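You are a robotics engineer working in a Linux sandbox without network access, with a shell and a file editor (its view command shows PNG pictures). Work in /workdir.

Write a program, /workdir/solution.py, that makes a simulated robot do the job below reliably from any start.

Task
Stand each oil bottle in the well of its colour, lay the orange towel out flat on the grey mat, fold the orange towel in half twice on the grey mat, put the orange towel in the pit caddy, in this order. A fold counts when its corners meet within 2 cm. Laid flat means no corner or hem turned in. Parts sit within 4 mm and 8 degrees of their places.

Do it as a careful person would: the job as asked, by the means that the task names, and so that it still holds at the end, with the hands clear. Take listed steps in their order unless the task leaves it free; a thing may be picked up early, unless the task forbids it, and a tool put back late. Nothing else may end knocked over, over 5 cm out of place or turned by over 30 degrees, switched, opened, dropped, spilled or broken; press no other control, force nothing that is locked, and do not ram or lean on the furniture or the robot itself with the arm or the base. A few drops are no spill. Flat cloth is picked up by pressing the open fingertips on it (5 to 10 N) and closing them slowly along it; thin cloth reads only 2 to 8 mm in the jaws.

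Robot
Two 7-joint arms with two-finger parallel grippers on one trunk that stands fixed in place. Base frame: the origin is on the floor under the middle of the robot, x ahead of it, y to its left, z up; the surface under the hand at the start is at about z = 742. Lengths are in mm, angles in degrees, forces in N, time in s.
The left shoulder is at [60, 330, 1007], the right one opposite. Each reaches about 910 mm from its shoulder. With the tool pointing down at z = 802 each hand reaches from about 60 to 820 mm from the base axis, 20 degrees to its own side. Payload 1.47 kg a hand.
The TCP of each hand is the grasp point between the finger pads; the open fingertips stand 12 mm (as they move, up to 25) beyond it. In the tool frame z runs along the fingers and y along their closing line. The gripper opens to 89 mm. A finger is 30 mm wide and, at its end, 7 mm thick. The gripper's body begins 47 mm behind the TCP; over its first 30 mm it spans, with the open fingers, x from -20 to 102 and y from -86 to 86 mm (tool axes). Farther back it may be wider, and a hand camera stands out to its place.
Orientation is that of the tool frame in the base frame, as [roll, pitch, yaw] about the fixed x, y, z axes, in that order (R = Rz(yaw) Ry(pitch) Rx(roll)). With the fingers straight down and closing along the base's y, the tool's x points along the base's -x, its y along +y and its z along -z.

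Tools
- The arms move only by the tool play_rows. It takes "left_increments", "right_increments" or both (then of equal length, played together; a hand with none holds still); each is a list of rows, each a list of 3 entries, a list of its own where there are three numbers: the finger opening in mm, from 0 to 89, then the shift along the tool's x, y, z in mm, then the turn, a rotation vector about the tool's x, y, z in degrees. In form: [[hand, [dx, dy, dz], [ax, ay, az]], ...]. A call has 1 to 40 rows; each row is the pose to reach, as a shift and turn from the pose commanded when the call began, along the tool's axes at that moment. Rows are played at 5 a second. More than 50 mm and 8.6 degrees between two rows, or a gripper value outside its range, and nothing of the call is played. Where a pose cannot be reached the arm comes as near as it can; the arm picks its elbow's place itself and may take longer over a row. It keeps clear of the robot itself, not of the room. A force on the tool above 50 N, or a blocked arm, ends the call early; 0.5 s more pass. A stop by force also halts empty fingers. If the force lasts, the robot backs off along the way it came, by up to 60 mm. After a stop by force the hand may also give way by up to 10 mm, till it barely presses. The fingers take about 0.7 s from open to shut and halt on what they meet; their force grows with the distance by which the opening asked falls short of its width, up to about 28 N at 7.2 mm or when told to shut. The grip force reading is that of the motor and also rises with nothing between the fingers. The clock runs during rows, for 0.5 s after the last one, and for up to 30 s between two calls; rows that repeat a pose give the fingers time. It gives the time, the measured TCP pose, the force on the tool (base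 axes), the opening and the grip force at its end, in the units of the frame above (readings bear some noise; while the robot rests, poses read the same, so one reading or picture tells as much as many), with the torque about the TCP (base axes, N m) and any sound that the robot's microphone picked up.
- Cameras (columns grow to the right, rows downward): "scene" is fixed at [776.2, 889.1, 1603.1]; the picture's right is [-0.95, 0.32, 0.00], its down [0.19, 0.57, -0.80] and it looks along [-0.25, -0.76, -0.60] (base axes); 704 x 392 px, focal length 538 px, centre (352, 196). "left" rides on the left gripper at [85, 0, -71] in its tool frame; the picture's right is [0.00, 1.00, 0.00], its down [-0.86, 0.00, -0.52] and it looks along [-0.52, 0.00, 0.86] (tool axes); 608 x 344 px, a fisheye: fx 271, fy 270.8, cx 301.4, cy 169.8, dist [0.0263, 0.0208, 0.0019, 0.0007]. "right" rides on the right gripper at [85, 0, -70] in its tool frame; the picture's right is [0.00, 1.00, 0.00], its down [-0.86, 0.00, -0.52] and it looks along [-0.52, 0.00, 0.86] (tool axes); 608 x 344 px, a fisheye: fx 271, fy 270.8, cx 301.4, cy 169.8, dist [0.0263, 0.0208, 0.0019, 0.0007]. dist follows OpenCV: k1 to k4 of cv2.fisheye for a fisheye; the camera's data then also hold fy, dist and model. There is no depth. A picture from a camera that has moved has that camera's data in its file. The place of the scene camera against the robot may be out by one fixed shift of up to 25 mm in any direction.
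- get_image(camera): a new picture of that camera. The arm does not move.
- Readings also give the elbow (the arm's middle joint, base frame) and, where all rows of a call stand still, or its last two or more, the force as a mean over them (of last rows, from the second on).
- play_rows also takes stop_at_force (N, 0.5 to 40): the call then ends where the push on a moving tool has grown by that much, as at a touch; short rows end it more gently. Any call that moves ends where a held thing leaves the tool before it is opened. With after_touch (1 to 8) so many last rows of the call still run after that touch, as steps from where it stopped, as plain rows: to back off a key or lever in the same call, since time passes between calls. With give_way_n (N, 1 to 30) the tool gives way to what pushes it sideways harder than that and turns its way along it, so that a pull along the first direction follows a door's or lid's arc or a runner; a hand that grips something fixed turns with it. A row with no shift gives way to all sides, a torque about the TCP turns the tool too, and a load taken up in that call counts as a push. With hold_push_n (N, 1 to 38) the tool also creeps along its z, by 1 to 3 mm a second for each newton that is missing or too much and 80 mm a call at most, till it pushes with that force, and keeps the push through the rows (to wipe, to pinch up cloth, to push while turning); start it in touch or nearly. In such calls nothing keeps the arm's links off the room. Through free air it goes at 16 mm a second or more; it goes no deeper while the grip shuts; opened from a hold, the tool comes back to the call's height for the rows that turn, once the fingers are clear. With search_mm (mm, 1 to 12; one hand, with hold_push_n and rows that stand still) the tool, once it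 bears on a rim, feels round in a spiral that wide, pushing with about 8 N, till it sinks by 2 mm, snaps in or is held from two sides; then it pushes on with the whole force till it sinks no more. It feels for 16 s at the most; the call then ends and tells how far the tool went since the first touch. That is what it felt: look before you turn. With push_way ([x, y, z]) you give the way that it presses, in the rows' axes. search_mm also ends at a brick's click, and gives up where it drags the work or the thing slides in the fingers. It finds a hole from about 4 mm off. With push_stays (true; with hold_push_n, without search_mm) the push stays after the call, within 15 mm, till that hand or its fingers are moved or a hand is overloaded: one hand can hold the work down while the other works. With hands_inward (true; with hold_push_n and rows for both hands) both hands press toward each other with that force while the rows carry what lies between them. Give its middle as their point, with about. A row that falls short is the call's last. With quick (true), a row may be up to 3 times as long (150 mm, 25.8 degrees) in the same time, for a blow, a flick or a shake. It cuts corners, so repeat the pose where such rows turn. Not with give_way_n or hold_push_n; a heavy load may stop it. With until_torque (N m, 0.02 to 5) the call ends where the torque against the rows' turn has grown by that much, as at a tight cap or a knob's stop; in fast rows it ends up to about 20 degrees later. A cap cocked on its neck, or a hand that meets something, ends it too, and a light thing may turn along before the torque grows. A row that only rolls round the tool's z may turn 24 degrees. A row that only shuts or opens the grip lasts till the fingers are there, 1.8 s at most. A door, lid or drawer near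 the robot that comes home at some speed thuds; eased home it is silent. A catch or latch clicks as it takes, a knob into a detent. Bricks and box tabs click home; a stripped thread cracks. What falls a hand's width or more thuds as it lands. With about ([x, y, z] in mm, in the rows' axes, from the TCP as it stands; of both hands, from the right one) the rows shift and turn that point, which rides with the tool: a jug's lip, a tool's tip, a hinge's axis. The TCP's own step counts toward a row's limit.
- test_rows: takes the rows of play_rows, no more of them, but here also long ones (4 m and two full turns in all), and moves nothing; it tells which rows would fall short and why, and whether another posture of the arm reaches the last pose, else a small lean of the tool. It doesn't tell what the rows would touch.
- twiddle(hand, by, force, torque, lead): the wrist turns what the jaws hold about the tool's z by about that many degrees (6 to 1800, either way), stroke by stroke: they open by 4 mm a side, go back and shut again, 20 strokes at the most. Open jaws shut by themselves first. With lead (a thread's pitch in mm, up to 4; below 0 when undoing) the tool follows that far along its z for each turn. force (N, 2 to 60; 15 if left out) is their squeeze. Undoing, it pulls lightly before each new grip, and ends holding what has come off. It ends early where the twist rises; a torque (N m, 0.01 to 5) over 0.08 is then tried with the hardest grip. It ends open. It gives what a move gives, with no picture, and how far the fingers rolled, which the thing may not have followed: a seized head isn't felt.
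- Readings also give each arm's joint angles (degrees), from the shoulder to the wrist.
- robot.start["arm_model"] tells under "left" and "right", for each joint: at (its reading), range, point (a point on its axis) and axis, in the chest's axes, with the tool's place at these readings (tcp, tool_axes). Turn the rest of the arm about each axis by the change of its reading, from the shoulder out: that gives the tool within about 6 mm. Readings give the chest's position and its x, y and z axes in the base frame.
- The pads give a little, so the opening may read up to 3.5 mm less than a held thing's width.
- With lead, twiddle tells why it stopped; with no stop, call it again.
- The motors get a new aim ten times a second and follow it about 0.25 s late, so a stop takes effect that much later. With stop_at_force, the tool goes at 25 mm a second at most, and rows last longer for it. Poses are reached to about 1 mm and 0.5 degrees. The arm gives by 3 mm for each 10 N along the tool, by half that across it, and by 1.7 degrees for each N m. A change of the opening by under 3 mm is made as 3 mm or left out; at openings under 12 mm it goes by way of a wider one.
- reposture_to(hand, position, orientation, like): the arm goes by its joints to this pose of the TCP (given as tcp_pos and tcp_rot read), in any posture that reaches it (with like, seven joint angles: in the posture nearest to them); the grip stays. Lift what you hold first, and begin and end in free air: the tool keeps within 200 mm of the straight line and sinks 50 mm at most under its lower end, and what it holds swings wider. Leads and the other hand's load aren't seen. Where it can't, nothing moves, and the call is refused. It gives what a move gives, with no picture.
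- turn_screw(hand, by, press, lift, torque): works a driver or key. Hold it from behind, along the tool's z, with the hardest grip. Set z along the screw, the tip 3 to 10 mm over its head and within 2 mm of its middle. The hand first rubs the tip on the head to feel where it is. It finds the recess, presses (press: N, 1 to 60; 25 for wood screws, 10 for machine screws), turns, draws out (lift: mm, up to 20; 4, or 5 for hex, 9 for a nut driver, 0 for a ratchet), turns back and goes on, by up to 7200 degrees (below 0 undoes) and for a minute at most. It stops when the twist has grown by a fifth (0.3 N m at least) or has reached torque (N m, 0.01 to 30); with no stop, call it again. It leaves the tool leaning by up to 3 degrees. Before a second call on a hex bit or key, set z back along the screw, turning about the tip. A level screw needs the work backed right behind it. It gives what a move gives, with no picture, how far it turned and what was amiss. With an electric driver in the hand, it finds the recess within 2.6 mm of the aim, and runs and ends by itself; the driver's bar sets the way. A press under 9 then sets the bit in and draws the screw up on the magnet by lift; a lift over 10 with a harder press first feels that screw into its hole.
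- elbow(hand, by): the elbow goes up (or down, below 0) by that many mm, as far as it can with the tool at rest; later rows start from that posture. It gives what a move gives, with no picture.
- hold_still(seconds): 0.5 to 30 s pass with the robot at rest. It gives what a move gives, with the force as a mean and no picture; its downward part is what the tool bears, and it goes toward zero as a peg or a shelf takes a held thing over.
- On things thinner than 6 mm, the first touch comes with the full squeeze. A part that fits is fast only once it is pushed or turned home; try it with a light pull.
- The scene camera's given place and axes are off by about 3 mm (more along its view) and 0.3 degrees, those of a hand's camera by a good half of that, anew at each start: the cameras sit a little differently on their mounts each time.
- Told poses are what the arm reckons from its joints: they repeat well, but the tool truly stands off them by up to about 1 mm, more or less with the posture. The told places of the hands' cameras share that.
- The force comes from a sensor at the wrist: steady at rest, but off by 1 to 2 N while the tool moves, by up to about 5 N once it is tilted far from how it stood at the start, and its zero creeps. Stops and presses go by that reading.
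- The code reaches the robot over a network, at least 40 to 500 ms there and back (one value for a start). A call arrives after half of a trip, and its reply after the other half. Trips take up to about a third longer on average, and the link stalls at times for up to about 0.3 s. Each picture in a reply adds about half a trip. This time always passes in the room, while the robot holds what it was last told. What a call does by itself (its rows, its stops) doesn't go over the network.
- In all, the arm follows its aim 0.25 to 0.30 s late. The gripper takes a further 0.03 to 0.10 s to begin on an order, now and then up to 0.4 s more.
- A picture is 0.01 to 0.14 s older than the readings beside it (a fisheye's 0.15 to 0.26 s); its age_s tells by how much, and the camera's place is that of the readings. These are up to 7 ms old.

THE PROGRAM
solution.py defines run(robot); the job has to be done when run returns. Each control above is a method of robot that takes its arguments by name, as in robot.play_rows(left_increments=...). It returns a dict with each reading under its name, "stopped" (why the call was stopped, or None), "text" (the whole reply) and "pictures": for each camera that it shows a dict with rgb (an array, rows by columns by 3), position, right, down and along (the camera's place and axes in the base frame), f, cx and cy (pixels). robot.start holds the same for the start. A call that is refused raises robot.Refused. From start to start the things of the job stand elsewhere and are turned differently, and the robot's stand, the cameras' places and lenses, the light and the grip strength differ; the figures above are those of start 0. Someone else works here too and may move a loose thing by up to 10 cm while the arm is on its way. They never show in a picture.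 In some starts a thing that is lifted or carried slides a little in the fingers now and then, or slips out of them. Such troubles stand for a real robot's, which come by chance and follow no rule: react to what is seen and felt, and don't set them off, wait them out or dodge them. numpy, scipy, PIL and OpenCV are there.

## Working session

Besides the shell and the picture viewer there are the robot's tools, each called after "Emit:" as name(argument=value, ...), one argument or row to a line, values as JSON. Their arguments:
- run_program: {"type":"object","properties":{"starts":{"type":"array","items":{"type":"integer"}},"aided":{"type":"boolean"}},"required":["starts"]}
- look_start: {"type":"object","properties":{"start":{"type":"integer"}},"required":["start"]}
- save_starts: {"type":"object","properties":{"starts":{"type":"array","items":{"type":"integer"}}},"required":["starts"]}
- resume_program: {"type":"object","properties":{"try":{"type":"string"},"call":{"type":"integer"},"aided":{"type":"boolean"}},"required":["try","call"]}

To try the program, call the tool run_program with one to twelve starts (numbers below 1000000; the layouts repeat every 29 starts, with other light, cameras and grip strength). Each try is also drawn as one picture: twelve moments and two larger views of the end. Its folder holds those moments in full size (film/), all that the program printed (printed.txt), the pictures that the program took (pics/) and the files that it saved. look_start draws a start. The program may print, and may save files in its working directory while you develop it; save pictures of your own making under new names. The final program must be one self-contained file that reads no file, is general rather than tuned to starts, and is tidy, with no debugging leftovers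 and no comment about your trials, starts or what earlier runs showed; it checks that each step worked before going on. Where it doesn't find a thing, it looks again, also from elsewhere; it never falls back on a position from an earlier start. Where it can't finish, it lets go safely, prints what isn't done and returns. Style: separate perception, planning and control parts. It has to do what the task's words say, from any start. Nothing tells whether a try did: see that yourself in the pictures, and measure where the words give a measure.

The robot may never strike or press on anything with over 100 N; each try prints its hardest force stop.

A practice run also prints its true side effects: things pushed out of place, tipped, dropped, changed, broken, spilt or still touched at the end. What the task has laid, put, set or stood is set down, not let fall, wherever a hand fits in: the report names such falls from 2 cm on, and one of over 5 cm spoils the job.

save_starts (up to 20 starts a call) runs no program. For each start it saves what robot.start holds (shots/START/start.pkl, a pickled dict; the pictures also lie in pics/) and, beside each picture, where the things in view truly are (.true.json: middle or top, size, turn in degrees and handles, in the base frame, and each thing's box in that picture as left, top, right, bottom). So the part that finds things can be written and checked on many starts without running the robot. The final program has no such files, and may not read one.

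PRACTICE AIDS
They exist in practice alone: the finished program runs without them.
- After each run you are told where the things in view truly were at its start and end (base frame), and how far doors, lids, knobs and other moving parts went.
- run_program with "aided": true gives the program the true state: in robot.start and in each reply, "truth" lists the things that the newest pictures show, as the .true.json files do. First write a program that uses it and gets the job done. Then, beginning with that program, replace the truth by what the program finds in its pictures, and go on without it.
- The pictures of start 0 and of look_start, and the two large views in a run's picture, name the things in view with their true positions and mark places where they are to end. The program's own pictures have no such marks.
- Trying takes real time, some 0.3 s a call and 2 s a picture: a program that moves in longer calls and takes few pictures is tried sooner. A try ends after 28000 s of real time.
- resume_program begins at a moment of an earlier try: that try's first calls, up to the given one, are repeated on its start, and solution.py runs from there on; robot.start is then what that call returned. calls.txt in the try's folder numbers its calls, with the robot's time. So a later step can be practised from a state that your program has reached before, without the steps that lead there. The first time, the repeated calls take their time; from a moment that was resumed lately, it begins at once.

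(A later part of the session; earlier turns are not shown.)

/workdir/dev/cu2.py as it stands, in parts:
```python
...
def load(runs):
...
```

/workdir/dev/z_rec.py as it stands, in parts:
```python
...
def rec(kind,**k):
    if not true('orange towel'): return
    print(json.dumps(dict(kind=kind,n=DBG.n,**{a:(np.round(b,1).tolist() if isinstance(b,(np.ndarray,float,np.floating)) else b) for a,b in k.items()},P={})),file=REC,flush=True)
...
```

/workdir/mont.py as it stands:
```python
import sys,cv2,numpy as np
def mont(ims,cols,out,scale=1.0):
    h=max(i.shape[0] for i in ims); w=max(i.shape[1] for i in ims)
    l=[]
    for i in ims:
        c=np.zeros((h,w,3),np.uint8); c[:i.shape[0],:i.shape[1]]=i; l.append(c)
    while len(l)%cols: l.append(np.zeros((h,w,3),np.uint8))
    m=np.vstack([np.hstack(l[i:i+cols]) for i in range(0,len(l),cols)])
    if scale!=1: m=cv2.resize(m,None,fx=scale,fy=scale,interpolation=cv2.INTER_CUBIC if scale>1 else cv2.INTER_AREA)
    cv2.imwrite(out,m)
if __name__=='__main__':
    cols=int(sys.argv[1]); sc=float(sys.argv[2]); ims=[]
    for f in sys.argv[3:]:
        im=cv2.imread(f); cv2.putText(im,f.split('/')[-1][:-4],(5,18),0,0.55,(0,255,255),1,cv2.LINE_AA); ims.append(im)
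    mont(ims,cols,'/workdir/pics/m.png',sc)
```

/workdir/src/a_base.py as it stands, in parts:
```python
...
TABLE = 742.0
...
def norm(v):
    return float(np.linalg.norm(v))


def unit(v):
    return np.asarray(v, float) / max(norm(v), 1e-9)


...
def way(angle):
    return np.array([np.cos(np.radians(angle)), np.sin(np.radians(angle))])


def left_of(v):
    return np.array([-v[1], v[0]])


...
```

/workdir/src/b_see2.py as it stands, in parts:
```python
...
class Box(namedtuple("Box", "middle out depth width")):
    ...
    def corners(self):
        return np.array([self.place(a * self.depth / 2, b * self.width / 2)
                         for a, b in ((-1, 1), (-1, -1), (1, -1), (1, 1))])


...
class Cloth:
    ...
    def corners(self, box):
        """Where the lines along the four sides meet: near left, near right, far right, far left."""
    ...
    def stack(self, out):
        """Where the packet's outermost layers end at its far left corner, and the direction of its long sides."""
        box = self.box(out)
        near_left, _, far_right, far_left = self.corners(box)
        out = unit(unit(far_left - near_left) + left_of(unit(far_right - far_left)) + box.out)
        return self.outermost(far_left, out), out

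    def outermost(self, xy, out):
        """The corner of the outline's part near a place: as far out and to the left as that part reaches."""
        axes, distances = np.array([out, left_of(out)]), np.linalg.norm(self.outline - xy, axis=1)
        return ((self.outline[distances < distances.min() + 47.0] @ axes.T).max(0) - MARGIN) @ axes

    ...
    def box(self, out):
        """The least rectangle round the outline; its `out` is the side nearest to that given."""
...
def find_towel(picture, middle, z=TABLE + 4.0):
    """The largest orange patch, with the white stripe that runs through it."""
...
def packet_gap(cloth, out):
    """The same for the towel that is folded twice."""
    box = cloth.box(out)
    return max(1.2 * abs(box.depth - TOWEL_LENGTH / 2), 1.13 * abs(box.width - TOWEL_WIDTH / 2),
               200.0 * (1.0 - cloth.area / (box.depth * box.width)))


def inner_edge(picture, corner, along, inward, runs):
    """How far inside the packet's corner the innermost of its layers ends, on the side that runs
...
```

```bash
cd /workdir && cat > dev/an17.py <<'EOF'
import pickle,numpy as np
np.set_printoptions(precision=2,suppress=True,linewidth=200)
D=pickle.load(open('/tmp/an15.pkl','rb'))
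for d in sorted(D,key=lambda d:d['lx']):
    print(d['start'],d['n'],'lx %5.1f rx %5.1f ly %5.1f ry %5.1f lw %4.1f rw %4.1f e0x %4.1f hd %5.1f'%(d['lx'],d['rx'],d['ly'],d['ry'],d['lw'],d['rw'],d['e0x'],d['hd0']),'BA %5.1f %5.1f CD %5.1f %5.1f'%(d['BAx'],d['BAy'],d['CDx'],d['CDy']),'h %.0f'%d['h'])
def reg(y,xs,S):
    X=np.array([[1]+[f(d) for f in xs.values()] for d in S]); Y=np.array([y(d) for d in S])
    b=np.linalg.lstsq(X,Y,rcond=None)[0]; r=Y-X@b; se=np.sqrt(np.diag(np.linalg.inv(X.T@X))*r.var())
    print('  mean %.1f sd %.1f -> %.1f'%(Y.mean(),Y.std(),r.std()),' '.join(f'{k}:{v:.2f}±{s:.2f}' for k,v,s in zip(['1']+list(xs),b,se)))
S=[d for d in D if 'c2' in d and abs(d['c2'][3]-d['c2'][0]).max()<40]
g=lambda k:(lambda d:d[k])
for nm,i,j in (('Dy',3,1),('Cy',2,1),('Dx',3,0),('Cx',2,0)):
    print(nm); reg(lambda d:(d['c2'][i]-d['c2'][0])[j],{k:g(k) for k in ('e1y','BAy','CDy','BAx','CDx','w2')},S)
    reg(lambda d:(d['c2'][i]-d['c2'][0])[j],{k:g(k) for k in ('e0y','w2')},S)
for k in ('BAx','CDx','BAy'):
    print(k); reg(g(k),{k:g(k) for k in ('lx','rx','ly','ry','lw','rw','hd0')},S)
print('e1y'); reg(g('e1y'),{'e0y':g('e0y')},D)
print('lx'); reg(g('lx'),{'e0x':g('e0x')},D);reg(g('rx'),{'e0x':g('e0x')},D)
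EOF
python dev/an17.py
```

```text
573 31 lx  -2.8 rx   1.7 ly -17.5 ry  26.7 lw  4.8 rw  4.8 e0x -1.9 hd   3.5 BA  13.0  17.0 CD  11.0  17.0 h 19
573 38 lx  -1.3 rx  -0.1 ly -19.7 ry  24.2 lw  6.8 rw  4.4 e0x -2.3 hd   1.5 BA  10.0  10.0 CD   9.0  10.0 h 11
442 28 lx  -1.3 rx  -3.7 ly -17.5 ry  22.5 lw  4.4 rw  4.4 e0x -4.3 hd  -0.3 BA  11.0   9.0 CD   8.0   9.0 h 11
441 74 lx  -0.6 rx   1.7 ly -18.3 ry  24.3 lw  4.8 rw  4.8 e0x -1.0 hd   0.2 BA   8.0  10.0 CD  19.0  10.0 h 12
441 167 lx  -0.4 rx   1.4 ly -16.9 ry  29.2 lw  4.3 rw  4.3 e0x -0.7 hd   0.4 BA  11.0   6.0 CD  11.0   6.0 h 13
441 52 lx  -0.2 rx   1.1 ly -14.2 ry  31.4 lw  4.3 rw  4.3 e0x -1.2 hd   3.4 BA   6.0  13.0 CD  10.0  13.0 h 12
152 26 lx  -0.1 rx   0.3 ly -21.5 ry  22.4 lw  4.8 rw  4.8 e0x -1.1 hd   1.1 BA  12.0   6.0 CD  23.0   4.0 h 12
441 31 lx   0.0 rx   1.2 ly -15.7 ry  30.6 lw  4.8 rw  4.8 e0x -0.8 hd   1.8 BA   7.0  12.0 CD  10.0  15.0 h 13
441 140 lx   0.0 rx   2.8 ly -19.6 ry  28.1 lw  4.8 rw  4.3 e0x  0.2 hd   0.8 BA   3.0   8.0 CD  14.0   9.0 h 13
441 112 lx   0.2 rx   2.5 ly -16.5 ry  29.6 lw  4.8 rw  4.3 e0x -0.4 hd   2.1 BA  -8.0  17.0 CD   9.0  20.0 h 20
842 57 lx   0.2 rx   2.5 ly -17.8 ry  27.9 lw  6.1 rw  6.1 e0x  0.2 hd   0.7 BA  12.0   9.0 CD  20.0   5.0 h 11
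312 25 lx   0.4 rx   5.2 ly -22.7 ry  20.7 lw  6.5 rw  6.5 e0x  2.6 hd   0.9 BA   9.0   2.0 CD   6.0   7.0 h 9
820 33 lx   0.4 rx   5.0 ly -13.4 ry  29.2 lw  4.4 rw  6.8 e0x  2.2 hd   0.2 BA   8.0   9.0 CD  14.0   9.0 h 14
842 80 lx   0.6 rx   3.2 ly -24.4 ry  19.7 lw  6.3 rw  6.7 e0x  1.5 hd   3.0 BA   4.0   9.0 CD  11.0   9.0 h 11
152 46 lx   0.7 rx   0.7 ly -25.7 ry  22.6 lw  4.8 rw  4.8 e0x -0.4 hd   0.5 BA  14.0   6.0 CD  18.0   5.0 h 12
441 155 lx   1.0 rx  -2.0 ly -18.1 ry  28.4 lw  4.3 rw  4.3 e0x -1.5 hd  -1.6 BA  -3.0  10.0 CD   8.0   9.0 h 16
152 40 lx   1.2 rx -12.0 ly -18.9 ry  20.4 lw  6.1 rw  4.8 e0x -5.8 hd  -4.4 BA -10.0  17.0 CD  15.0  15.0 h 23
985 42 lx   1.3 rx   2.8 ly -21.0 ry  25.1 lw  4.3 rw  4.3 e0x  1.0 hd   1.1 BA  -2.0  12.0 CD  10.0  10.0 h 14
441 179 lx   1.6 rx  -0.0 ly -15.0 ry  30.3 lw  4.3 rw  4.3 e0x  0.5 hd  -2.3 BA   7.0  10.0 CD  11.0   9.0 h 11
441 86 lx   1.9 rx   3.9 ly -12.6 ry  29.4 lw  4.8 rw  4.8 e0x  2.2 hd   1.0 BA -12.0  19.0 CD   9.0  19.0 h 18
414 40 lx   2.0 rx   3.7 ly -16.4 ry  26.1 lw  7.6 rw  7.6 e0x  1.9 hd  -1.0 BA   2.0  16.0 CD   9.0  16.0 h 17
842 32 lx   2.0 rx   5.0 ly -21.7 ry  21.0 lw  6.3 rw  4.4 e0x  2.6 hd   2.1 BA   5.0  12.0 CD  17.0  13.0 h 13
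842 68 lx   2.0 rx   2.7 ly -21.3 ry  28.0 lw  6.1 rw  6.3 e0x  1.5 hd   0.0 BA   8.0  10.0 CD  12.0   9.0 h 15
185 65 lx   2.2 rx   2.8 ly -23.2 ry  23.7 lw  4.4 rw  4.4 e0x  1.7 hd   1.2 BA   6.0   9.0 CD  12.0   7.0 h 10
912 28 lx   2.3 rx   0.5 ly -22.6 ry  24.4 lw  6.5 rw  5.9 e0x  0.5 hd   3.6 BA   4.0  12.0 CD  11.0  14.0 h 14
900 44 lx   2.5 rx   3.3 ly -23.6 ry  18.5 lw  6.5 rw  6.1 e0x  3.1 hd  -1.1 BA   6.0   7.0 CD  16.0   7.0 h 12
704 31 lx   2.6 rx   3.7 ly -24.5 ry  23.1 lw  4.8 rw  4.8 e0x  2.1 hd   0.7 BA   6.0  15.0 CD  15.0  15.0 h 17
817 30 lx   2.7 rx   3.2 ly -14.6 ry  26.8 lw  4.4 rw  4.4 e0x  1.6 hd   1.3 BA   7.0  14.0 CD   9.0  15.0 h 14
900 31 lx   2.9 rx   4.8 ly -18.8 ry  22.4 lw  4.7 rw  7.2 e0x  2.9 hd  -0.2 BA  10.0  11.0 CD  14.0   8.0 h 14
441 129 lx   2.9 rx  -4.0 ly -14.0 ry  31.7 lw  4.3 rw  4.3 e0x -1.1 hd  -3.3 BA   5.0  10.0 CD  12.0  11.0 h 12
159 45 lx   2.9 rx  -0.9 ly -22.9 ry  24.4 lw  4.4 rw  6.1 e0x  0.3 hd  -2.3 BA  -1.0   6.0 CD   8.0   8.0 h 15
185 31 lx   2.9 rx   4.1 ly -22.8 ry  23.9 lw  6.0 rw  4.4 e0x  2.3 hd   1.1 BA  11.0   7.0 CD  17.0   5.0 h 11
333 75 lx   3.0 rx   2.0 ly -21.6 ry  21.8 lw  6.4 rw  6.4 e0x  2.2 hd   0.5 BA   5.0  14.0 CD  17.0  12.0 h 14
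152 57 lx   3.1 rx  -0.3 ly -26.6 ry  19.6 lw  4.8 rw  4.8 e0x  0.5 hd   0.1 BA   8.0   5.0 CD  12.0   9.0 h 11
499 48 lx   3.3 rx   3.5 ly -22.4 ry  19.0 lw  4.7 rw  5.9 e0x  2.4 hd   0.1 BA   6.0  13.0 CD  16.0  13.0 h 18
185 53 lx   3.4 rx   4.9 ly -27.2 ry  21.3 lw  6.5 rw  7.1 e0x  3.7 hd   1.8 BA  12.0   3.0 CD  14.0   3.0 h 6
839 48 lx   3.4 rx   4.1 ly -25.8 ry  22.2 lw  4.8 rw  4.8 e0x  3.1 hd   0.6 BA  13.0   5.0 CD  14.0   3.0 h 13
150 43 lx   3.6 rx   4.1 ly -21.2 ry  22.4 lw  4.4 rw  4.4 e0x  3.6 hd  -0.5 BA   5.0   8.0 CD  11.0  10.0 h 12
097 40 lx   3.9 rx   5.7 ly -29.5 ry  16.6 lw  6.8 rw  6.5 e0x  4.0 hd   1.4 BA -29.0  22.0 CD   8.0  22.0 h 37
097 57 lx   3.9 rx   6.5 ly -25.6 ry  16.0 lw  4.8 rw  6.0 e0x  4.8 hd   2.5 BA  -1.0   9.0 CD   6.0  13.0 h 15
333 89 lx   3.9 rx   3.0 ly -18.8 ry  25.2 lw  4.8 rw  6.1 e0x  2.8 hd  -1.0 BA   7.0  12.0 CD  14.0  13.0 h 14
441 62 lx   4.3 rx   1.3 ly -14.1 ry  29.8 lw  4.3 rw  4.3 e0x  1.9 hd  -2.0 BA  -9.0   9.0 CD   2.0  14.0 h 18
842 91 lx   4.5 rx   2.6 ly -19.4 ry  25.3 lw  4.4 rw  6.3 e0x  2.2 hd  -0.2 BA   4.0   5.0 CD  12.0   7.0 h 13
097 26 lx   4.6 rx   4.1 ly -24.7 ry  17.4 lw  6.5 rw  6.5 e0x  3.9 hd   1.2 BA   6.0  11.0 CD  12.0  13.0 h 14
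097 46 lx   4.6 rx   4.0 ly -24.1 ry  17.1 lw  6.5 rw  6.5 e0x  3.6 hd   1.4 BA  12.0  17.0 CD  20.0  12.0 h 11
240 28 lx   4.6 rx   6.2 ly -27.6 ry  20.4 lw  4.0 rw  4.3 e0x  5.2 hd   0.8 BA  19.0  10.0 CD  11.0  10.0 h 15
951 39 lx   4.7 rx   3.8 ly -17.2 ry  25.5 lw  6.8 rw  6.8 e0x  3.3 hd  -0.6 BA   4.0   7.0 CD   8.0   8.0 h 10
853 30 lx   4.7 rx   7.3 ly -21.1 ry  25.9 lw  4.3 rw  4.3 e0x  5.5 hd   1.8 BA   7.0  12.0 CD   8.0  14.0 h 13
333 65 lx   5.1 rx   5.1 ly -19.1 ry  21.3 lw  6.4 rw  4.5 e0x  4.2 hd  -0.6 BA   5.0   6.0 CD   2.0   8.0 h 12
333 41 lx   5.2 rx   4.4 ly -13.2 ry  27.6 lw  4.8 rw  4.8 e0x  3.7 hd   0.5 BA   2.0  17.0 CD  13.0  20.0 h 20
333 50 lx   5.6 rx   4.4 ly -16.1 ry  22.1 lw  6.4 rw  4.8 e0x  4.6 hd   0.9 BA   5.0  12.0 CD  13.0  14.0 h 16
787 35 lx   6.3 rx   6.1 ly -31.5 ry  14.9 lw  6.4 rw  6.8 e0x  6.0 hd   1.2 BA   8.0  13.0 CD  12.0  15.0 h 13
900 53 lx   6.3 rx   2.7 ly -18.6 ry  24.2 lw  6.1 rw  4.3 e0x  4.4 hd  -0.1 BA   3.0   7.0 CD   6.0   8.0 h 13
Dy
  mean 1.7 sd 6.4 -> 4.9 1:4.77±6.53 e1y:0.72±0.36 BAy:1.15±0.48 CDy:-0.95±0.47 BAx:-0.56±0.21 CDx:-0.28±0.23 w2:0.03±0.44
  mean 1.7 sd 6.4 -> 5.8 1:-0.78±4.77 e0y:0.82±0.26 w2:0.07±0.47
Cy
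  mean 12.8 sd 5.8 -> 4.3 1:24.20±5.64 e1y:1.04±0.31 BAy:0.53±0.41 CDy:-1.12±0.41 BAx:-0.40±0.18 CDx:-0.09±0.20 w2:-0.45±0.38
  mean 12.8 sd 5.8 -> 5.2 1:17.13±4.31 e0y:0.76±0.24 w2:-0.59±0.43
Dx
  mean -0.2 sd 5.3 -> 3.0 1:5.63±4.00 e1y:0.27±0.22 BAy:0.36±0.29 CDy:-0.29±0.29 BAx:0.97±0.13 CDx:-1.05±0.14 w2:-0.07±0.27
  mean -0.2 sd 5.3 -> 5.2 1:-2.81±4.34 e0y:0.14±0.24 w2:0.23±0.43
Cx
  mean 7.4 sd 5.2 -> 2.8 1:0.73±3.69 e1y:-0.04±0.20 BAy:0.46±0.27 CDy:-0.27±0.27 BAx:0.87±0.12 CDx:-0.06±0.13 w2:0.01±0.25
  mean 7.4 sd 5.2 -> 5.0 1:12.54±4.17 e0y:-0.31±0.23 w2:-0.45±0.41
BAx
  mean 6.5 sd 4.8 -> 4.3 1:-0.23±13.55 lx:-0.91±0.44 rx:0.44±0.38 ly:-0.42±0.27 ry:0.01±0.29 lw:0.14±0.82 rw:-0.33±0.76 hd0:-0.05±0.67
CDx
  mean 12.0 sd 4.4 -> 4.0 1:7.98±12.64 lx:-0.75±0.41 rx:-0.02±0.36 ly:-0.25±0.25 ry:-0.07±0.28 lw:-0.20±0.76 rw:0.65±0.71 hd0:0.15±0.62
BAy
  mean 9.5 sd 3.3 -> 3.0 1:18.89±9.51 lx:0.45±0.31 rx:-0.17±0.27 ly:0.39±0.19 ry:-0.15±0.21 lw:-0.14±0.57 rw:0.36±0.54 hd0:0.85±0.47
e1y
  mean 2.5 sd 2.4 -> 1.8 1:1.38±0.29 e0y:0.48±0.07
lx
  mean 2.4 sd 2.1 -> 1.2 1:1.26±0.20 e0x:0.69±0.07
  mean 2.5 sd 3.1 -> 1.6 1:0.76±0.26 e0x:1.10±0.09
```

```bash
cd /workdir && cat dev/show.py | head -20; cat > dev/an18.py <<'EOF'
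import sys,glob,json,pickle,re; sys.path.insert(0,'/workdir/dev')
from show import *
D=[]
for run in sys.argv[1:]:
  for f in sorted(glob.glob(f'/workdir/runs/{run}*/rec.txt')):
    R=[json.loads(l) for l in open(f)]
    def pic(n):
        g=glob.glob(f[:-7]+f"v_{n:02d}_*"); return pickle.load(open(g[0],'rb')) if g else None
    one=None
    for i,r in enumerate(R):
        if r['kind']=='one': one=r
        if r['kind'] not in('two','stow'): continue
        c=np.array(r['c'])[:,:2]; d=dict(start=f[-11:-8],n=r['n'],kind=r['kind'],c=c)
        out=way(r['inw']) if r['kind']=='stow' else way(0.)
        cl=find_towel(pic(r['n'])['pic'],c.mean(0)-90*out-60*left_of(out),TABLE+(12 if r['kind']=='two' else 14))
        S,o=cl.stack(out); b=cl.box(out); d.update(S=S,o=o,bd=b.depth,bw=b.width,fill=cl.area/b.depth/b.width,g=packet_gap(cl,out),q2=cl.corners(b))
        if r['kind']=='two':
            c1=np.array(one['c'])[:,:2]; k=find_towel(pic(one['n'])['pic'],c1.mean(0)-[90,0],TABLE+6); d['q']=k.corners(k.box(way(0.))); d['c1']=c1; d['ol1']=k.outline
        if i+1<len(R) and R[i+1]['kind']=='close':
            p=pic(R[i+1]['n'])['pic']; k=find_towel(p,S,TABLE+14); S2=k.outermost(S,o)
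            d['ty']=inner_edge(p,S2,-o,-left_of(o),(14.,48.))+1.5; d['tx']=inner_edge(p,S2,-left_of(o),-o,(24.,62.))+2
        D.append(d)
pickle.dump(D,open('/tmp/an18.pkl','wb'))
EOF
time python dev/an18.py 087 089; python - <<'EOF'
import pickle
D=pickle.load(open('/tmp/an18.pkl','rb')); print(len(D),sum('ty' in d for d in D))
EOF
```

```text
import sys,glob,pickle,os; sys.path.insert(0,'/workdir'); os.chdir('/tmp')
from solution import *
from mont import mont
def show(f,half=(230,230),step=1.3,label=None,pinch=None):
    d=pickle.load(open(f,'rb')); p=d['pic']; t=[t for t in d['truth'] if t['name']=='orange towel']
    c=find_towel(p,p['position'][:2]); mid=c.middle if c else p['position'][:2]
    plan=Plan(p,mid,half,746,step)
    im=np.clip(plan.rgb[...,::-1]*255*0.85/np.percentile(plan.value,97)*(0.5+0.5*plan.seen[...,None]),0,255).astype(np.uint8)[::-1,::-1].copy()
    def px(q): k=(np.asarray(q)[:2]-plan.origin)/plan.step; return (int(im.shape[1]-1-k[1]),int(im.shape[0]-1-k[0]))
    txt=label or f.split('runs/')[1].replace('start','').replace('/v_',' ')[:-9]
    if c:
        for q in c.outline[::2]: cv2.circle(im,px(q),0,(0,255,0),-1)
        for k in c.tips(): cv2.putText(im,f'{k.angle:.0f}',px(k.xy-18*k.inward+[-5,10]),0,0.4,(0,255,0),1,cv2.LINE_AA)
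        b=c.box([1,0]); txt+=f' {c.spread:.2f} {b.depth:.0f}x{b.width:.0f}'+('' if c.whole else ' CUT')
    if t:
        txt+=f" o{t[0]['lies_open']}"
        for i,q in enumerate(t[0]['own_corners']):
            q=np.array(q); z=q[2]; q=p['position']+(q-p['position'])*(746-p['position'][2])/(q[2]-p['position'][2])
            cv2.circle(im,px(q),2,(255,0,0),-1); cv2.putText(im,f'{i}'+(f':{z-742:.0f}' if z>748 else ''),px(q),0,0.45,(255,255,0),1,cv2.LINE_AA)
    for h,(q,yaw,lean) in (pinch or {}).items():
99 89
real	0m36.857s
user	0m35.014s
sys	0m2.748s
```

```bash
cd /workdir && cat > dev/an19.py <<'EOF'
import sys; sys.path.insert(0,'/workdir/dev')
from show import *
np.set_printoptions(precision=1,suppress=True,linewidth=200)
D=pickle.load(open('/tmp/an18.pkl','rb'))
def reg(y,xs,S):
    X=np.array([[1]+[f(d) for f in xs.values()] for d in S]); Y=np.array([y(d) for d in S])
    b=np.linalg.lstsq(X,Y,rcond=None)[0]; r=Y-X@b; se=np.sqrt(np.diag(np.linalg.inv(X.T@X))*r.var())
    print('  n',len(S),'mean %.1f sd %.1f -> %.1f'%(Y.mean(),Y.std(),r.std()),' '.join(f'{k}:{v:.2f}±{s:.2f}' for k,v,s in zip(['1']+list(xs),b,se)))
    return X@b
for d in D:
    M=np.array([d['o'],left_of(d['o'])]).T; c=(d['c']-d['c'][0])@M; d['rel']=c
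    d['sp']=max(norm(a-b) for a in c for b in c); d['hid']=max(norm(c[1]),norm(c[2])); d['hy']=c[:,1].max(); d['hx']=c[:,0].max()
    d['top']=max(norm(c[3]-c[k]) for k in range(3))
    d['W']=d['bw']-128.5; d['L']=d['bd']-186
    if 'q' in d:
        q=d['q']; al=unit(q[3]-q[2]); d['f1']=(d['S']-(q[2]+257*al))@left_of(d['o']); d['w1']=norm(q[3]-q[2])-257
        d['f2']=(d['S']-q[3])@left_of(d['o']); d['f3']=(d['S']-q[3])@d['o']
        d['L1']=((q[3]-q[0])@d['o'])-186; d['L1r']=((q[2]-q[1])@d['o'])-186
g=lambda k:(lambda d:d[k])
S=[d for d in D if d['kind']=='two' and 'ty' in d and d['sp']<40]
for t in ('hy','hx','hid','top','sp'):
  print(t)
  for ks in (('f1',),('W','ty'),('f1','W','ty'),('f1','w1','W','ty'),('L','L1','tx'),('f1','W','L','ty','tx','w1','L1')): reg(g(t),{k:g(k) for k in ks},S)
for d in sorted(S,key=g('hid')): print(d['start'],d['n'],*[f"{k} {d[k]:5.1f}" for k in ('sp','hid','hy','hx','top','f1','w1','f2','W','L','L1','ty','tx','g')])
S=[d for d in D if d['kind']=='stow' and d['sp']<40]
print('tray')
for t in ('hy','hx','hid','top','sp'):
  print(t)
  for ks in (('W','ty'),('L','tx'),('W','L','ty','tx')): reg(g(t),{k:g(k) for k in ks},[d for d in S if 'ty' in d])
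for d in sorted(S,key=g('sp')): print(d['start'],d['n'],*[f"{k} {d.get(k,-99):5.1f}" for k in ('sp','hid','hy','hx','top','W','L','ty','tx','g')],round(200*(1-d['fill']),1))
EOF
python dev/an19.py
```

```text
hy
  n 55 mean 13.9 sd 4.3 -> 2.8 1:6.07±1.02 f1:0.85±0.10
  n 55 mean 13.9 sd 4.3 -> 3.5 1:6.33±2.18 W:0.79±0.16 ty:-0.13±0.10
  n 55 mean 13.9 sd 4.3 -> 2.7 1:8.35±1.68 f1:0.92±0.14 W:-0.03±0.18 ty:-0.20±0.08
  n 55 mean 13.9 sd 4.3 -> 2.7 1:8.58±2.12 f1:0.93±0.15 w1:-0.02±0.09 W:-0.04±0.18 ty:-0.20±0.08
  n 55 mean 13.9 sd 4.3 -> 4.0 1:10.81±1.83 L:0.54±0.21 L1:-0.40±0.20 tx:-0.01±0.11
  n 55 mean 13.9 sd 4.3 -> 2.6 1:8.99±2.37 f1:0.96±0.15 W:-0.11±0.19 L:0.04±0.17 ty:-0.17±0.08 tx:-0.13±0.07 w1:0.02±0.10 L1:-0.03±0.15
hx
  n 55 mean 7.9 sd 4.4 -> 4.3 1:9.76±1.54 f1:-0.20±0.16
  n 55 mean 7.9 sd 4.4 -> 4.0 1:7.73±2.47 W:-0.34±0.18 ty:0.32±0.11
  n 55 mean 7.9 sd 4.4 -> 4.0 1:7.31±2.49 f1:-0.19±0.21 W:-0.16±0.26 ty:0.33±0.11
  n 55 mean 7.9 sd 4.4 -> 4.0 1:6.12±3.14 f1:-0.23±0.22 w1:0.08±0.13 W:-0.14±0.27 ty:0.35±0.12
  n 55 mean 7.9 sd 4.4 -> 3.3 1:4.32±1.54 L:0.00±0.18 L1:0.72±0.17 tx:0.05±0.09
  n 55 mean 7.9 sd 4.4 -> 3.0 1:6.18±2.74 f1:-0.10±0.18 W:-0.40±0.21 L:0.26±0.20 ty:0.20±0.10 tx:0.05±0.08 w1:-0.03±0.11 L1:0.56±0.18
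hid
  n 55 mean 16.2 sd 4.0 -> 3.0 1:9.87±1.09 f1:0.69±0.11
  n 55 mean 16.2 sd 4.0 -> 3.5 1:9.19±2.16 W:0.63±0.16 ty:-0.03±0.10
  n 55 mean 16.2 sd 4.0 -> 3.0 1:10.75±1.89 f1:0.71±0.16 W:-0.01±0.20 ty:-0.08±0.09
  n 55 mean 16.2 sd 4.0 -> 3.0 1:10.30±2.39 f1:0.70±0.17 w1:0.03±0.10 W:0.00±0.20 ty:-0.07±0.09
  n 55 mean 16.2 sd 4.0 -> 3.6 1:11.41±1.67 L:0.60±0.19 L1:-0.22±0.18 tx:0.04±0.10
  n 55 mean 16.2 sd 4.0 -> 2.9 1:9.25±2.64 f1:0.71±0.17 W:-0.16±0.21 L:0.30±0.19 ty:-0.07±0.09 tx:-0.06±0.08 w1:0.07±0.11 L1:-0.01±0.17
top
  n 55 mean 16.1 sd 4.1 -> 4.0 1:13.49±1.43 f1:0.29±0.14
  n 55 mean 16.1 sd 4.1 -> 2.8 1:8.25±1.70 W:-0.02±0.13 ty:0.63±0.08
  n 55 mean 16.1 sd 4.1 -> 2.6 1:8.92±1.66 f1:0.30±0.14 W:-0.30±0.18 ty:0.61±0.08
  n 55 mean 16.1 sd 4.1 -> 2.6 1:7.10±2.06 f1:0.24±0.15 w1:0.12±0.08 W:-0.25±0.17 ty:0.64±0.08
  n 55 mean 16.1 sd 4.1 -> 3.5 1:12.16±1.62 L:0.09±0.19 L1:0.20±0.18 tx:0.30±0.09
  n 55 mean 16.1 sd 4.1 -> 2.2 1:5.63±2.05 f1:0.18±0.13 W:-0.21±0.16 L:0.11±0.15 ty:0.58±0.07 tx:0.22±0.06 w1:0.08±0.08 L1:0.05±0.13
sp
  n 55 mean 18.1 sd 3.6 -> 3.0 1:13.10±1.09 f1:0.55±0.11
  n 55 mean 18.1 sd 3.6 -> 3.1 1:10.11±1.89 W:0.32±0.14 ty:0.33±0.09
  n 55 mean 18.1 sd 3.6 -> 2.7 1:11.43±1.67 f1:0.60±0.14 W:-0.22±0.18 ty:0.29±0.08
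  n 55 mean 18.1 sd 3.6 -> 2.6 1:9.03±2.05 f1:0.52±0.14 w1:0.16±0.08 W:-0.16±0.17 ty:0.33±0.08
  n 55 mean 18.1 sd 3.6 -> 3.4 1:14.30±1.57 L:0.29±0.18 L1:-0.06±0.17 tx:0.19±0.09
  n 55 mean 18.1 sd 3.6 -> 2.5 1:7.62±2.31 f1:0.47±0.15 W:-0.18±0.18 L:0.18±0.17 ty:0.32±0.08 tx:0.09±0.07 w1:0.18±0.09 L1:-0.08±0.15
787 51 sp  18.4 hid   5.7 hy   3.9 hx   4.1 top  18.4 f1   0.7 w1   5.5 f2  -4.8 W   6.5 L   0.6 L1   1.1 ty  18.6 tx   9.4 g  10.1
951 52 sp  19.1 hid   8.9 hy   8.0 hx   4.0 top  19.1 f1   6.7 w1   4.4 f2   2.4 W  12.1 L   6.0 L1  -3.2 ty  18.4 tx   0.2 g  13.7
312 26 sp  13.0 hid   9.5 hy   8.0 hx   9.0 top  13.0 f1   4.3 w1   3.4 f2   1.0 W   9.8 L   9.8 L1   6.0 ty  13.0 tx   3.0 g  11.8
152 58 sp  15.1 hid  10.0 hy   8.0 hx   8.0 top  15.1 f1   8.1 w1  11.2 f2  -3.1 W   9.3 L  10.2 L1   8.1 ty  13.6 tx   7.5 g  14.3
842 92 sp  14.3 hid  10.0 hy   6.3 hx   7.8 top  14.3 f1   4.7 w1  11.2 f2  -6.5 W  10.6 L   7.0 L1   5.9 ty  11.4 tx   4.7 g  12.0
499 35 sp  13.2 hid  11.2 hy  11.1 hx   2.9 top  13.2 f1   9.2 w1   6.3 f2   2.9 W  14.6 L  11.6 L1   3.2 ty  12.5 tx   3.5 g  16.5
704 46 sp  14.1 hid  11.4 hy  10.9 hx   5.1 top  14.1 f1   5.9 w1   9.5 f2  -3.5 W  10.0 L   6.1 L1   2.5 ty   9.4 tx   3.5 g  13.3
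912 29 sp  13.6 hid  11.7 hy  11.1 hx   9.9 top  13.6 f1   3.3 w1  14.3 f2 -11.0 W   6.3 L   5.5 L1   3.7 ty  10.0 tx   9.9 g   8.0
097 27 sp  16.2 hid  12.5 hy  11.0 hx   8.0 top  16.2 f1   8.1 w1  18.0 f2  -9.9 W   7.8 L   7.4 L1   5.8 ty  12.6 tx   7.7 g   8.9
842 69 sp  12.8 hid  12.8 hy  10.2 hx   7.8 top   9.4 f1   9.7 w1  12.8 f2  -3.1 W  10.8 L   6.6 L1   2.6 ty   8.0 tx   8.2 g  13.5
159 29 sp  13.0 hid  13.0 hy  11.2 hx   6.6 top   9.8 f1   5.3 w1   6.7 f2  -1.4 W   9.3 L  10.9 L1   2.3 ty   8.5 tx   4.2 g  15.0
839 33 sp  13.4 hid  13.4 hy  12.1 hx   5.8 top  12.6 f1   8.2 w1   8.6 f2  -0.4 W  10.3 L  11.9 L1   4.6 ty  11.4 tx   6.2 g  14.3
185 66 sp  13.4 hid  13.4 hy  12.1 hx   5.8 top  13.0 f1   4.2 w1   9.4 f2  -5.2 W  10.5 L   5.5 L1   2.8 ty  10.0 tx   5.0 g  12.4
499 49 sp  30.8 hid  13.9 hy  11.8 hx   7.3 top  30.8 f1  16.0 w1  22.3 f2  -6.3 W  13.9 L  11.8 L1   8.4 ty  24.4 tx  22.7 g  16.3
853 31 sp  17.9 hid  13.9 hy  11.9 hx   7.2 top  17.9 f1   9.0 w1  15.7 f2  -6.7 W   9.0 L   2.8 L1   2.3 ty  17.0 tx  10.0 g  10.2
097 58 sp  13.9 hid  13.9 hy  11.7 hx   0.0 top  12.8 f1   6.7 w1  11.7 f2  -4.9 W   9.9 L   7.0 L1   0.1 ty   8.4 tx  15.4 g  12.8
333 51 sp  14.9 hid  13.9 hy  13.1 hx   4.6 top  14.9 f1   8.9 w1  19.5 f2 -10.6 W  13.4 L   5.8 L1   4.1 ty   7.1 tx  16.9 g  15.2
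951 26 sp  16.0 hid  14.9 hy  14.1 hx   6.9 top  16.0 f1   7.3 w1   7.1 f2   0.2 W   9.5 L   9.9 L1   4.6 ty  14.4 tx  -1.8 g  12.7
333 76 sp  16.0 hid  14.9 hy  14.1 hx   5.7 top  16.0 f1   6.0 w1  17.0 f2 -11.0 W  10.2 L   8.7 L1   6.7 ty   1.4 tx  16.2 g  11.5
159 46 sp  15.0 hid  15.0 hy  15.0 hx   0.0 top  11.0 f1  10.5 w1   9.5 f2   1.0 W  13.7 L   5.7 L1  -8.0 ty   9.0 tx  -0.3 g  15.5
441 180 sp  15.0 hid  15.0 hy  12.4 hx   8.5 top  12.8 f1   8.0 w1  12.0 f2  -4.0 W  12.1 L  10.5 L1   5.1 ty  12.1 tx   8.0 g  15.2
442 29 sp  16.0 hid  15.1 hy   9.0 hx  15.0 top  16.0 f1   1.4 w1  13.3 f2 -11.9 W  10.2 L  14.5 L1   9.6 ty  15.0 tx   4.7 g  17.4
240 49 sp  20.2 hid  15.2 hy  14.2 hx  11.0 top  20.2 f1  10.2 w1  20.7 f2 -10.5 W  11.8 L   4.0 L1   6.5 ty  18.0 tx  -1.5 g  13.3
787 36 sp  17.9 hid  15.3 hy  13.1 hx   8.0 top  17.9 f1   5.9 w1  14.9 f2  -9.0 W   6.5 L   3.9 L1   3.2 ty  13.5 tx   7.7 g   9.1
842 58 sp  17.8 hid  15.6 hy  11.9 hx  12.1 top  17.8 f1  11.1 w1   9.3 f2   1.8 W  14.2 L  12.2 L1   7.7 ty  11.6 tx  15.5 g  16.0
817 31 sp  15.7 hid  15.7 hy  14.3 hx   6.4 top  10.2 f1   9.9 w1  14.1 f2  -4.3 W  12.2 L  10.6 L1   4.9 ty   9.5 tx   6.7 g  15.4
820 34 sp  15.8 hid  15.8 hy  13.2 hx   8.7 top  13.5 f1  11.6 w1  11.3 f2   0.3 W  14.8 L  12.6 L1   9.7 ty  10.0 tx   9.5 g  16.7
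333 90 sp  15.8 hid  15.8 hy  13.0 hx   9.1 top  11.4 f1   8.3 w1  17.2 f2  -8.8 W  11.3 L   9.6 L1   8.3 ty   6.5 tx   7.0 g  12.8
842 33 sp  20.0 hid  16.1 hy  14.4 hx   7.2 top  20.0 f1   8.7 w1  15.9 f2  -7.2 W  11.2 L  11.2 L1   5.2 ty  17.1 tx  14.2 g  13.4
704 32 sp  16.2 hid  16.2 hy  14.9 hx   8.1 top  16.1 f1   3.8 w1  14.7 f2 -10.9 W   5.2 L   2.6 L1   2.9 ty  11.1 tx   7.7 g   7.4
900 32 sp  17.9 hid  16.3 hy  12.0 hx  11.0 top  17.9 f1  10.2 w1  17.0 f2  -6.8 W  15.3 L  11.3 L1   5.6 ty  15.6 tx   7.7 g  17.3
152 47 sp  22.0 hid  16.6 hy   6.7 hx  15.2 top  22.0 f1   3.9 w1  10.1 f2  -6.2 W   8.3 L   9.7 L1   7.9 ty  16.6 tx  12.5 g  12.7
185 54 sp  19.2 hid  16.6 hy  13.7 hx  12.1 top  19.2 f1   8.6 w1   4.4 f2   4.2 W  10.2 L   7.6 L1   3.8 ty  19.8 tx  13.0 g  13.2
573 39 sp  17.0 hid  17.0 hy  12.3 hx  11.6 top  12.7 f1   7.7 w1  12.6 f2  -4.9 W  11.6 L  10.8 L1   3.8 ty  10.1 tx   6.5 g  13.7
414 41 sp  17.0 hid  17.0 hy  17.0 hx   2.1 top  11.4 f1  10.4 w1  21.4 f2 -11.0 W  10.1 L   9.2 L1   4.2 ty   7.9 tx   4.2 g  11.4
414 27 sp  20.0 hid  17.2 hy  14.2 hx  10.9 top  20.0 f1   9.4 w1   8.0 f2   1.4 W  13.8 L  17.5 L1   9.1 ty  18.0 tx  -0.2 g  21.0
152 27 sp  25.0 hid  17.7 hy  12.7 hx  12.3 top  25.0 f1  11.0 w1   9.0 f2   1.9 W  10.6 L  11.5 L1   7.3 ty  14.5 tx  20.7 g  13.8
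150 44 sp  17.7 hid  17.7 hy  17.0 hx   5.1 top  11.7 f1  13.1 w1  15.6 f2  -2.5 W  20.2 L  11.5 L1   8.0 ty   9.5 tx   4.5 g  22.9
150 28 sp  18.0 hid  17.9 hy  15.2 hx   9.4 top  18.0 f1  14.2 w1  13.4 f2   0.9 W  15.8 L  10.5 L1   4.0 ty  16.2 tx   8.5 g  17.8
441 130 sp  18.0 hid  18.0 hy  18.0 hx   3.8 top  16.0 f1  11.6 w1  11.3 f2   0.3 W  12.7 L  12.1 L1   5.4 ty  16.6 tx   2.8 g  14.6
951 40 sp  18.6 hid  18.6 hy  15.5 hx  10.3 top  10.6 f1  10.6 w1  12.6 f2  -1.9 W  12.2 L   9.3 L1   3.6 ty   7.1 tx   3.5 g  13.8
985 43 sp  19.0 hid  19.0 hy  19.0 hx   0.0 top  12.4 f1  12.0 w1  13.4 f2  -1.4 W  14.5 L   5.2 L1  -2.5 ty   7.9 tx   4.7 g  16.4
441 63 sp  19.4 hid  19.4 hy  18.9 hx   0.0 top  15.1 f1  14.4 w1  12.9 f2   1.5 W  10.1 L   7.2 L1  -5.9 ty   6.5 tx  -1.3 g  12.0
441 75 sp  21.2 hid  19.4 hy  15.8 hx  11.3 top  21.2 f1  11.3 w1  12.2 f2  -0.9 W  15.4 L  10.2 L1   6.0 ty  19.1 tx  13.0 g  17.4
185 32 sp  20.0 hid  19.8 hy  15.0 hx  13.0 top  20.0 f1   9.1 w1   6.0 f2   3.1 W  10.8 L  13.1 L1   6.3 ty  16.1 tx  10.0 g  16.1
985 29 sp  20.6 hid  20.6 hy  18.0 hx   9.9 top  19.7 f1  11.2 w1   5.2 f2   6.0 W  13.2 L  12.5 L1   7.0 ty  17.5 tx   8.7 g  15.0
097 47 sp  20.8 hid  20.8 hy  16.6 hx  18.2 top  18.0 f1   8.4 w1  14.2 f2  -5.7 W   8.8 L  11.1 L1   6.6 ty  13.6 tx  13.5 g  13.4
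839 49 sp  21.4 hid  21.0 hy  18.6 hx  14.2 top  21.4 f1  15.1 w1   5.7 f2   9.4 W  12.8 L   9.9 L1   5.7 ty  14.8 tx  17.2 g  14.9
441 156 sp  21.1 hid  21.1 hy  21.0 hx   0.0 top  12.4 f1  11.2 w1  10.9 f2   0.3 W  15.2 L   3.9 L1  -6.0 ty  11.4 tx   3.5 g  17.2
240 29 sp  21.5 hid  21.5 hy   9.9 hx  19.1 top  15.5 f1   5.7 w1  15.1 f2  -9.4 W  10.0 L   9.1 L1   5.8 ty  13.1 tx   3.8 g  12.4
441 32 sp  22.0 hid  22.0 hy  19.4 hx  10.3 top  12.6 f1  11.8 w1  16.4 f2  -4.5 W  10.1 L  10.1 L1   3.9 ty   9.1 tx   5.7 g  13.3
441 141 sp  22.4 hid  22.4 hy  21.9 hx   4.4 top  20.2 f1  17.0 w1  12.0 f2   4.9 W  16.8 L   7.8 L1   4.2 ty  23.2 tx  11.2 g  19.0
441 168 sp  22.8 hid  22.8 hy  21.0 hx  11.0 top  22.0 f1  15.0 w1   8.9 f2   6.2 W  17.3 L  14.2 L1   7.8 ty  23.9 tx   1.3 g  19.6
842 81 sp  23.2 hid  23.2 hy  23.0 hx   4.0 top  16.6 f1  18.0 w1  13.9 f2   4.2 W  15.4 L   9.8 L1   6.3 ty  13.9 tx   8.2 g  17.4
900 54 sp  25.7 hid  25.7 hy  25.2 hx   5.0 top  17.5 f1  11.8 w1  15.7 f2  -3.9 W  15.5 L  13.3 L1   7.1 ty   3.0 tx   1.3 g  17.5
tray
hy
  n 31 mean 11.9 sd 4.6 -> 4.1 1:15.84±2.85 W:0.19±0.22 ty:-0.45±0.15
  n 31 mean 11.9 sd 4.6 -> 4.2 1:12.30±2.12 L:-0.17±0.20 tx:0.28±0.11
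  n 31 mean 11.9 sd 4.6 -> 3.7 1:14.91±2.82 W:0.24±0.21 L:-0.15±0.19 ty:-0.41±0.14 tx:0.24±0.10
hx
  n 31 mean 8.6 sd 4.9 -> 4.8 1:3.62±3.33 W:0.31±0.26 ty:0.08±0.18
  n 31 mean 8.6 sd 4.9 -> 4.5 1:8.91±2.27 L:0.10±0.22 tx:-0.31±0.12
  n 31 mean 8.6 sd 4.9 -> 4.3 1:5.64±3.30 W:0.32±0.25 L:-0.01±0.23 ty:0.03±0.16 tx:-0.29±0.12
hid
  n 31 mean 15.2 sd 3.9 -> 3.4 1:16.62±2.36 W:0.34±0.18 ty:-0.41±0.13
  n 31 mean 15.2 sd 3.9 -> 3.8 1:15.38±1.93 L:-0.08±0.18 tx:0.13±0.10
  n 31 mean 15.2 sd 3.9 -> 3.3 1:16.48±2.50 W:0.38±0.19 L:-0.11±0.17 ty:-0.39±0.12 tx:0.10±0.09
top
  n 31 mean 15.7 sd 4.7 -> 4.4 1:10.76±3.06 W:0.03±0.23 ty:0.32±0.16
  n 31 mean 15.7 sd 4.7 -> 4.3 1:10.97±2.16 L:0.41±0.21 tx:0.17±0.11
  n 31 mean 15.7 sd 4.7 -> 3.9 1:7.71±2.97 W:-0.09±0.22 L:0.35±0.20 ty:0.35±0.15 tx:0.21±0.11
sp
  n 31 mean 17.4 sd 3.8 -> 3.8 1:15.29±2.66 W:0.15±0.20 ty:0.01±0.14
  n 31 mean 17.4 sd 3.8 -> 3.7 1:15.37±1.89 L:0.17±0.18 tx:0.08±0.10
  n 31 mean 17.4 sd 3.8 -> 3.7 1:14.13±2.82 W:0.11±0.21 L:0.13±0.19 ty:0.02±0.14 tx:0.08±0.10
097 61 sp  10.8 hid  10.0 hy  10.0 hx   0.8 top  10.8 W  14.0 L  14.6 ty  14.8 tx   9.0 g  17.6 16.1
573 42 sp  11.2 hid  11.2 hy   9.5 hx   5.9 top   8.6 W   8.0 L   7.4 ty  11.6 tx   6.3 g  10.3 10.3
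312 29 sp  13.4 hid  11.4 hy   5.8 hx  11.2 top  13.4 W  12.5 L  11.3 ty  16.8 tx  -1.2 g  14.2 14.2
159 49 sp  13.6 hid  13.6 hy  13.6 hx   0.8 top  13.0 W  12.5 L   6.2 ty   9.0 tx   1.3 g  14.2 10.1
159 32 sp  13.6 hid  13.6 hy  12.4 hx   5.6 top  11.7 W  12.0 L  11.7 ty  10.1 tx  -0.5 g  15.2 15.2
152 61 sp  14.0 hid  10.0 hy   9.3 hx   5.3 top  14.0 W  12.7 L  11.6 ty  16.4 tx  -0.2 g  14.3 10.7
333 93 sp  14.2 hid  14.2 hy  12.4 hx  10.5 top   8.1 W  15.1 L  11.3 ty  10.2 tx   0.3 g  17.1 17.0
951 55 sp  14.3 hid  12.2 hy  12.0 hx   2.2 top  14.3 W   8.3 L  11.6 ty  15.1 tx   6.3 g  13.9 13.6
912 32 sp  15.0 hid  13.5 hy  11.6 hx   9.4 top  15.0 W  13.0 L  13.0 ty   8.4 tx  14.7 g  17.5 17.5
842 72 sp  15.0 hid  15.0 hy  12.0 hx   8.9 top  12.2 W  17.3 L   8.7 ty -99.0 tx -99.0 g  19.5 19.0
441 159 sp  15.2 hid  13.5 hy  12.1 hx   5.9 top  15.2 W  11.0 L  19.5 ty -99.0 tx -99.0 g  23.3 16.8
150 47 sp  15.3 hid  15.3 hy  14.1 hx   6.0 top  13.9 W   9.9 L   7.6 ty  13.6 tx   1.8 g  11.1 9.9
185 69 sp  15.6 hid  15.6 hy   8.8 hx  12.9 top  13.2 W  14.7 L   8.2 ty  14.2 tx   0.0 g  16.6 13.1
820 37 sp  15.6 hid  15.6 hy  12.0 hx  12.0 top  14.4 W  10.8 L  10.4 ty  11.6 tx  11.5 g  15.2 15.2
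704 49 sp  16.2 hid  15.8 hy   5.0 hx  15.0 top  16.2 W   9.8 L   2.9 ty  12.0 tx  -0.5 g  17.4 17.4
839 36 sp  16.2 hid  10.0 hy   5.2 hx   9.9 top  16.2 W  13.5 L  14.0 ty  16.6 tx   5.5 g  16.9 14.5
704 35 sp  16.6 hid  16.6 hy  14.1 hx   9.2 top  16.3 W   6.8 L   2.5 ty   8.5 tx  11.3 g  16.3 16.3
414 44 sp  17.0 hid  17.0 hy  16.8 hx   5.1 top   9.0 W   7.0 L   1.4 ty   9.1 tx   4.5 g  13.3 13.3
985 46 sp  17.0 hid  17.0 hy  16.5 hx   4.7 top  10.6 W  11.8 L   6.9 ty  12.1 tx  -0.7 g  13.4 12.8
951 43 sp  17.2 hid  17.2 hy  13.5 hx  10.6 top   9.2 W  11.9 L   3.5 ty   7.6 tx   2.4 g  14.6 14.6
853 34 sp  17.5 hid  13.0 hy  12.8 hx   2.6 top  17.5 W  13.8 L   6.7 ty  20.8 tx  11.3 g  15.5 13.0
817 34 sp  17.5 hid  17.5 hy  15.3 hx   8.5 top  12.0 W  16.2 L   9.4 ty  13.1 tx  -1.0 g  18.3 13.1
842 95 sp  18.1 hid  12.2 hy   7.3 hx  10.9 top  18.1 W  13.0 L   8.7 ty  15.6 tx   2.8 g  15.3 15.3
333 79 sp  18.4 hid  15.0 hy  15.1 hx  10.5 top  18.4 W  17.4 L   7.4 ty -99.0 tx -99.0 g  19.6 15.8
240 52 sp  18.6 hid  13.6 hy  12.3 hx  10.0 top  18.6 W  11.5 L   6.8 ty  18.2 tx   1.2 g  15.6 15.6
441 183 sp  19.3 hid  12.8 hy  11.5 hx   6.1 top  19.3 W  14.3 L  16.3 ty  16.8 tx   3.8 g  19.5 11.6
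441 133 sp  19.4 hid  17.8 hy  14.6 hx  12.2 top  19.4 W   5.4 L  15.9 ty -99.0 tx -99.0 g  19.0 18.5
442 32 sp  19.6 hid  13.6 hy  10.7 hx  12.7 top  19.6 W   9.3 L  14.8 ty  17.1 tx  -1.0 g  17.8 14.8
985 32 sp  19.7 hid  19.7 hy  19.5 hx   6.3 top  18.9 W  16.6 L  10.5 ty  19.6 tx  19.7 g  18.8 16.4
414 30 sp  20.2 hid  17.5 hy  15.6 hx  10.4 top  20.2 W  13.2 L  10.2 ty  20.6 tx  -0.5 g  14.9 14.2
787 39 sp  20.2 hid  16.1 hy  10.1 hx  14.8 top  20.2 W  26.9 L  11.0 ty  23.9 tx   4.3 g  30.4 25.3
441 35 sp  21.4 hid  21.4 hy  19.1 hx   9.7 top  15.2 W  19.6 L  17.0 ty -99.0 tx -99.0 g  22.1 11.7
787 54 sp  24.2 hid  10.8 hy   5.4 hx  10.6 top  24.2 W   9.8 L   9.7 ty  24.6 tx  -1.5 g  15.2 15.2
499 38 sp  24.4 hid  24.4 hy   2.0 hx  24.3 top  24.2 W  14.1 L  12.9 ty  15.1 tx  -0.5 g  21.8 21.8
900 57 sp  24.7 hid  24.7 hy  22.0 hx  11.2 top  17.5 W  13.6 L  13.3 ty   0.6 tx  -1.7 g  16.0 14.7
842 84 sp  25.0 hid  25.0 hy  23.8 hx   8.3 top  15.3 W  16.7 L   5.2 ty -99.0 tx -99.0 g  18.9 16.1
097 30 sp  27.3 hid  24.6 hy  21.6 hx   0.0 top  27.3 W  10.3 L  12.5 ty   6.1 tx  26.7 g  17.0 17.0
441 66 sp  31.3 hid  31.3 hy  21.8 hx  23.9 top  26.2 W  14.3 L  21.4 ty -99.0 tx -99.0 g  25.6 15.7
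```

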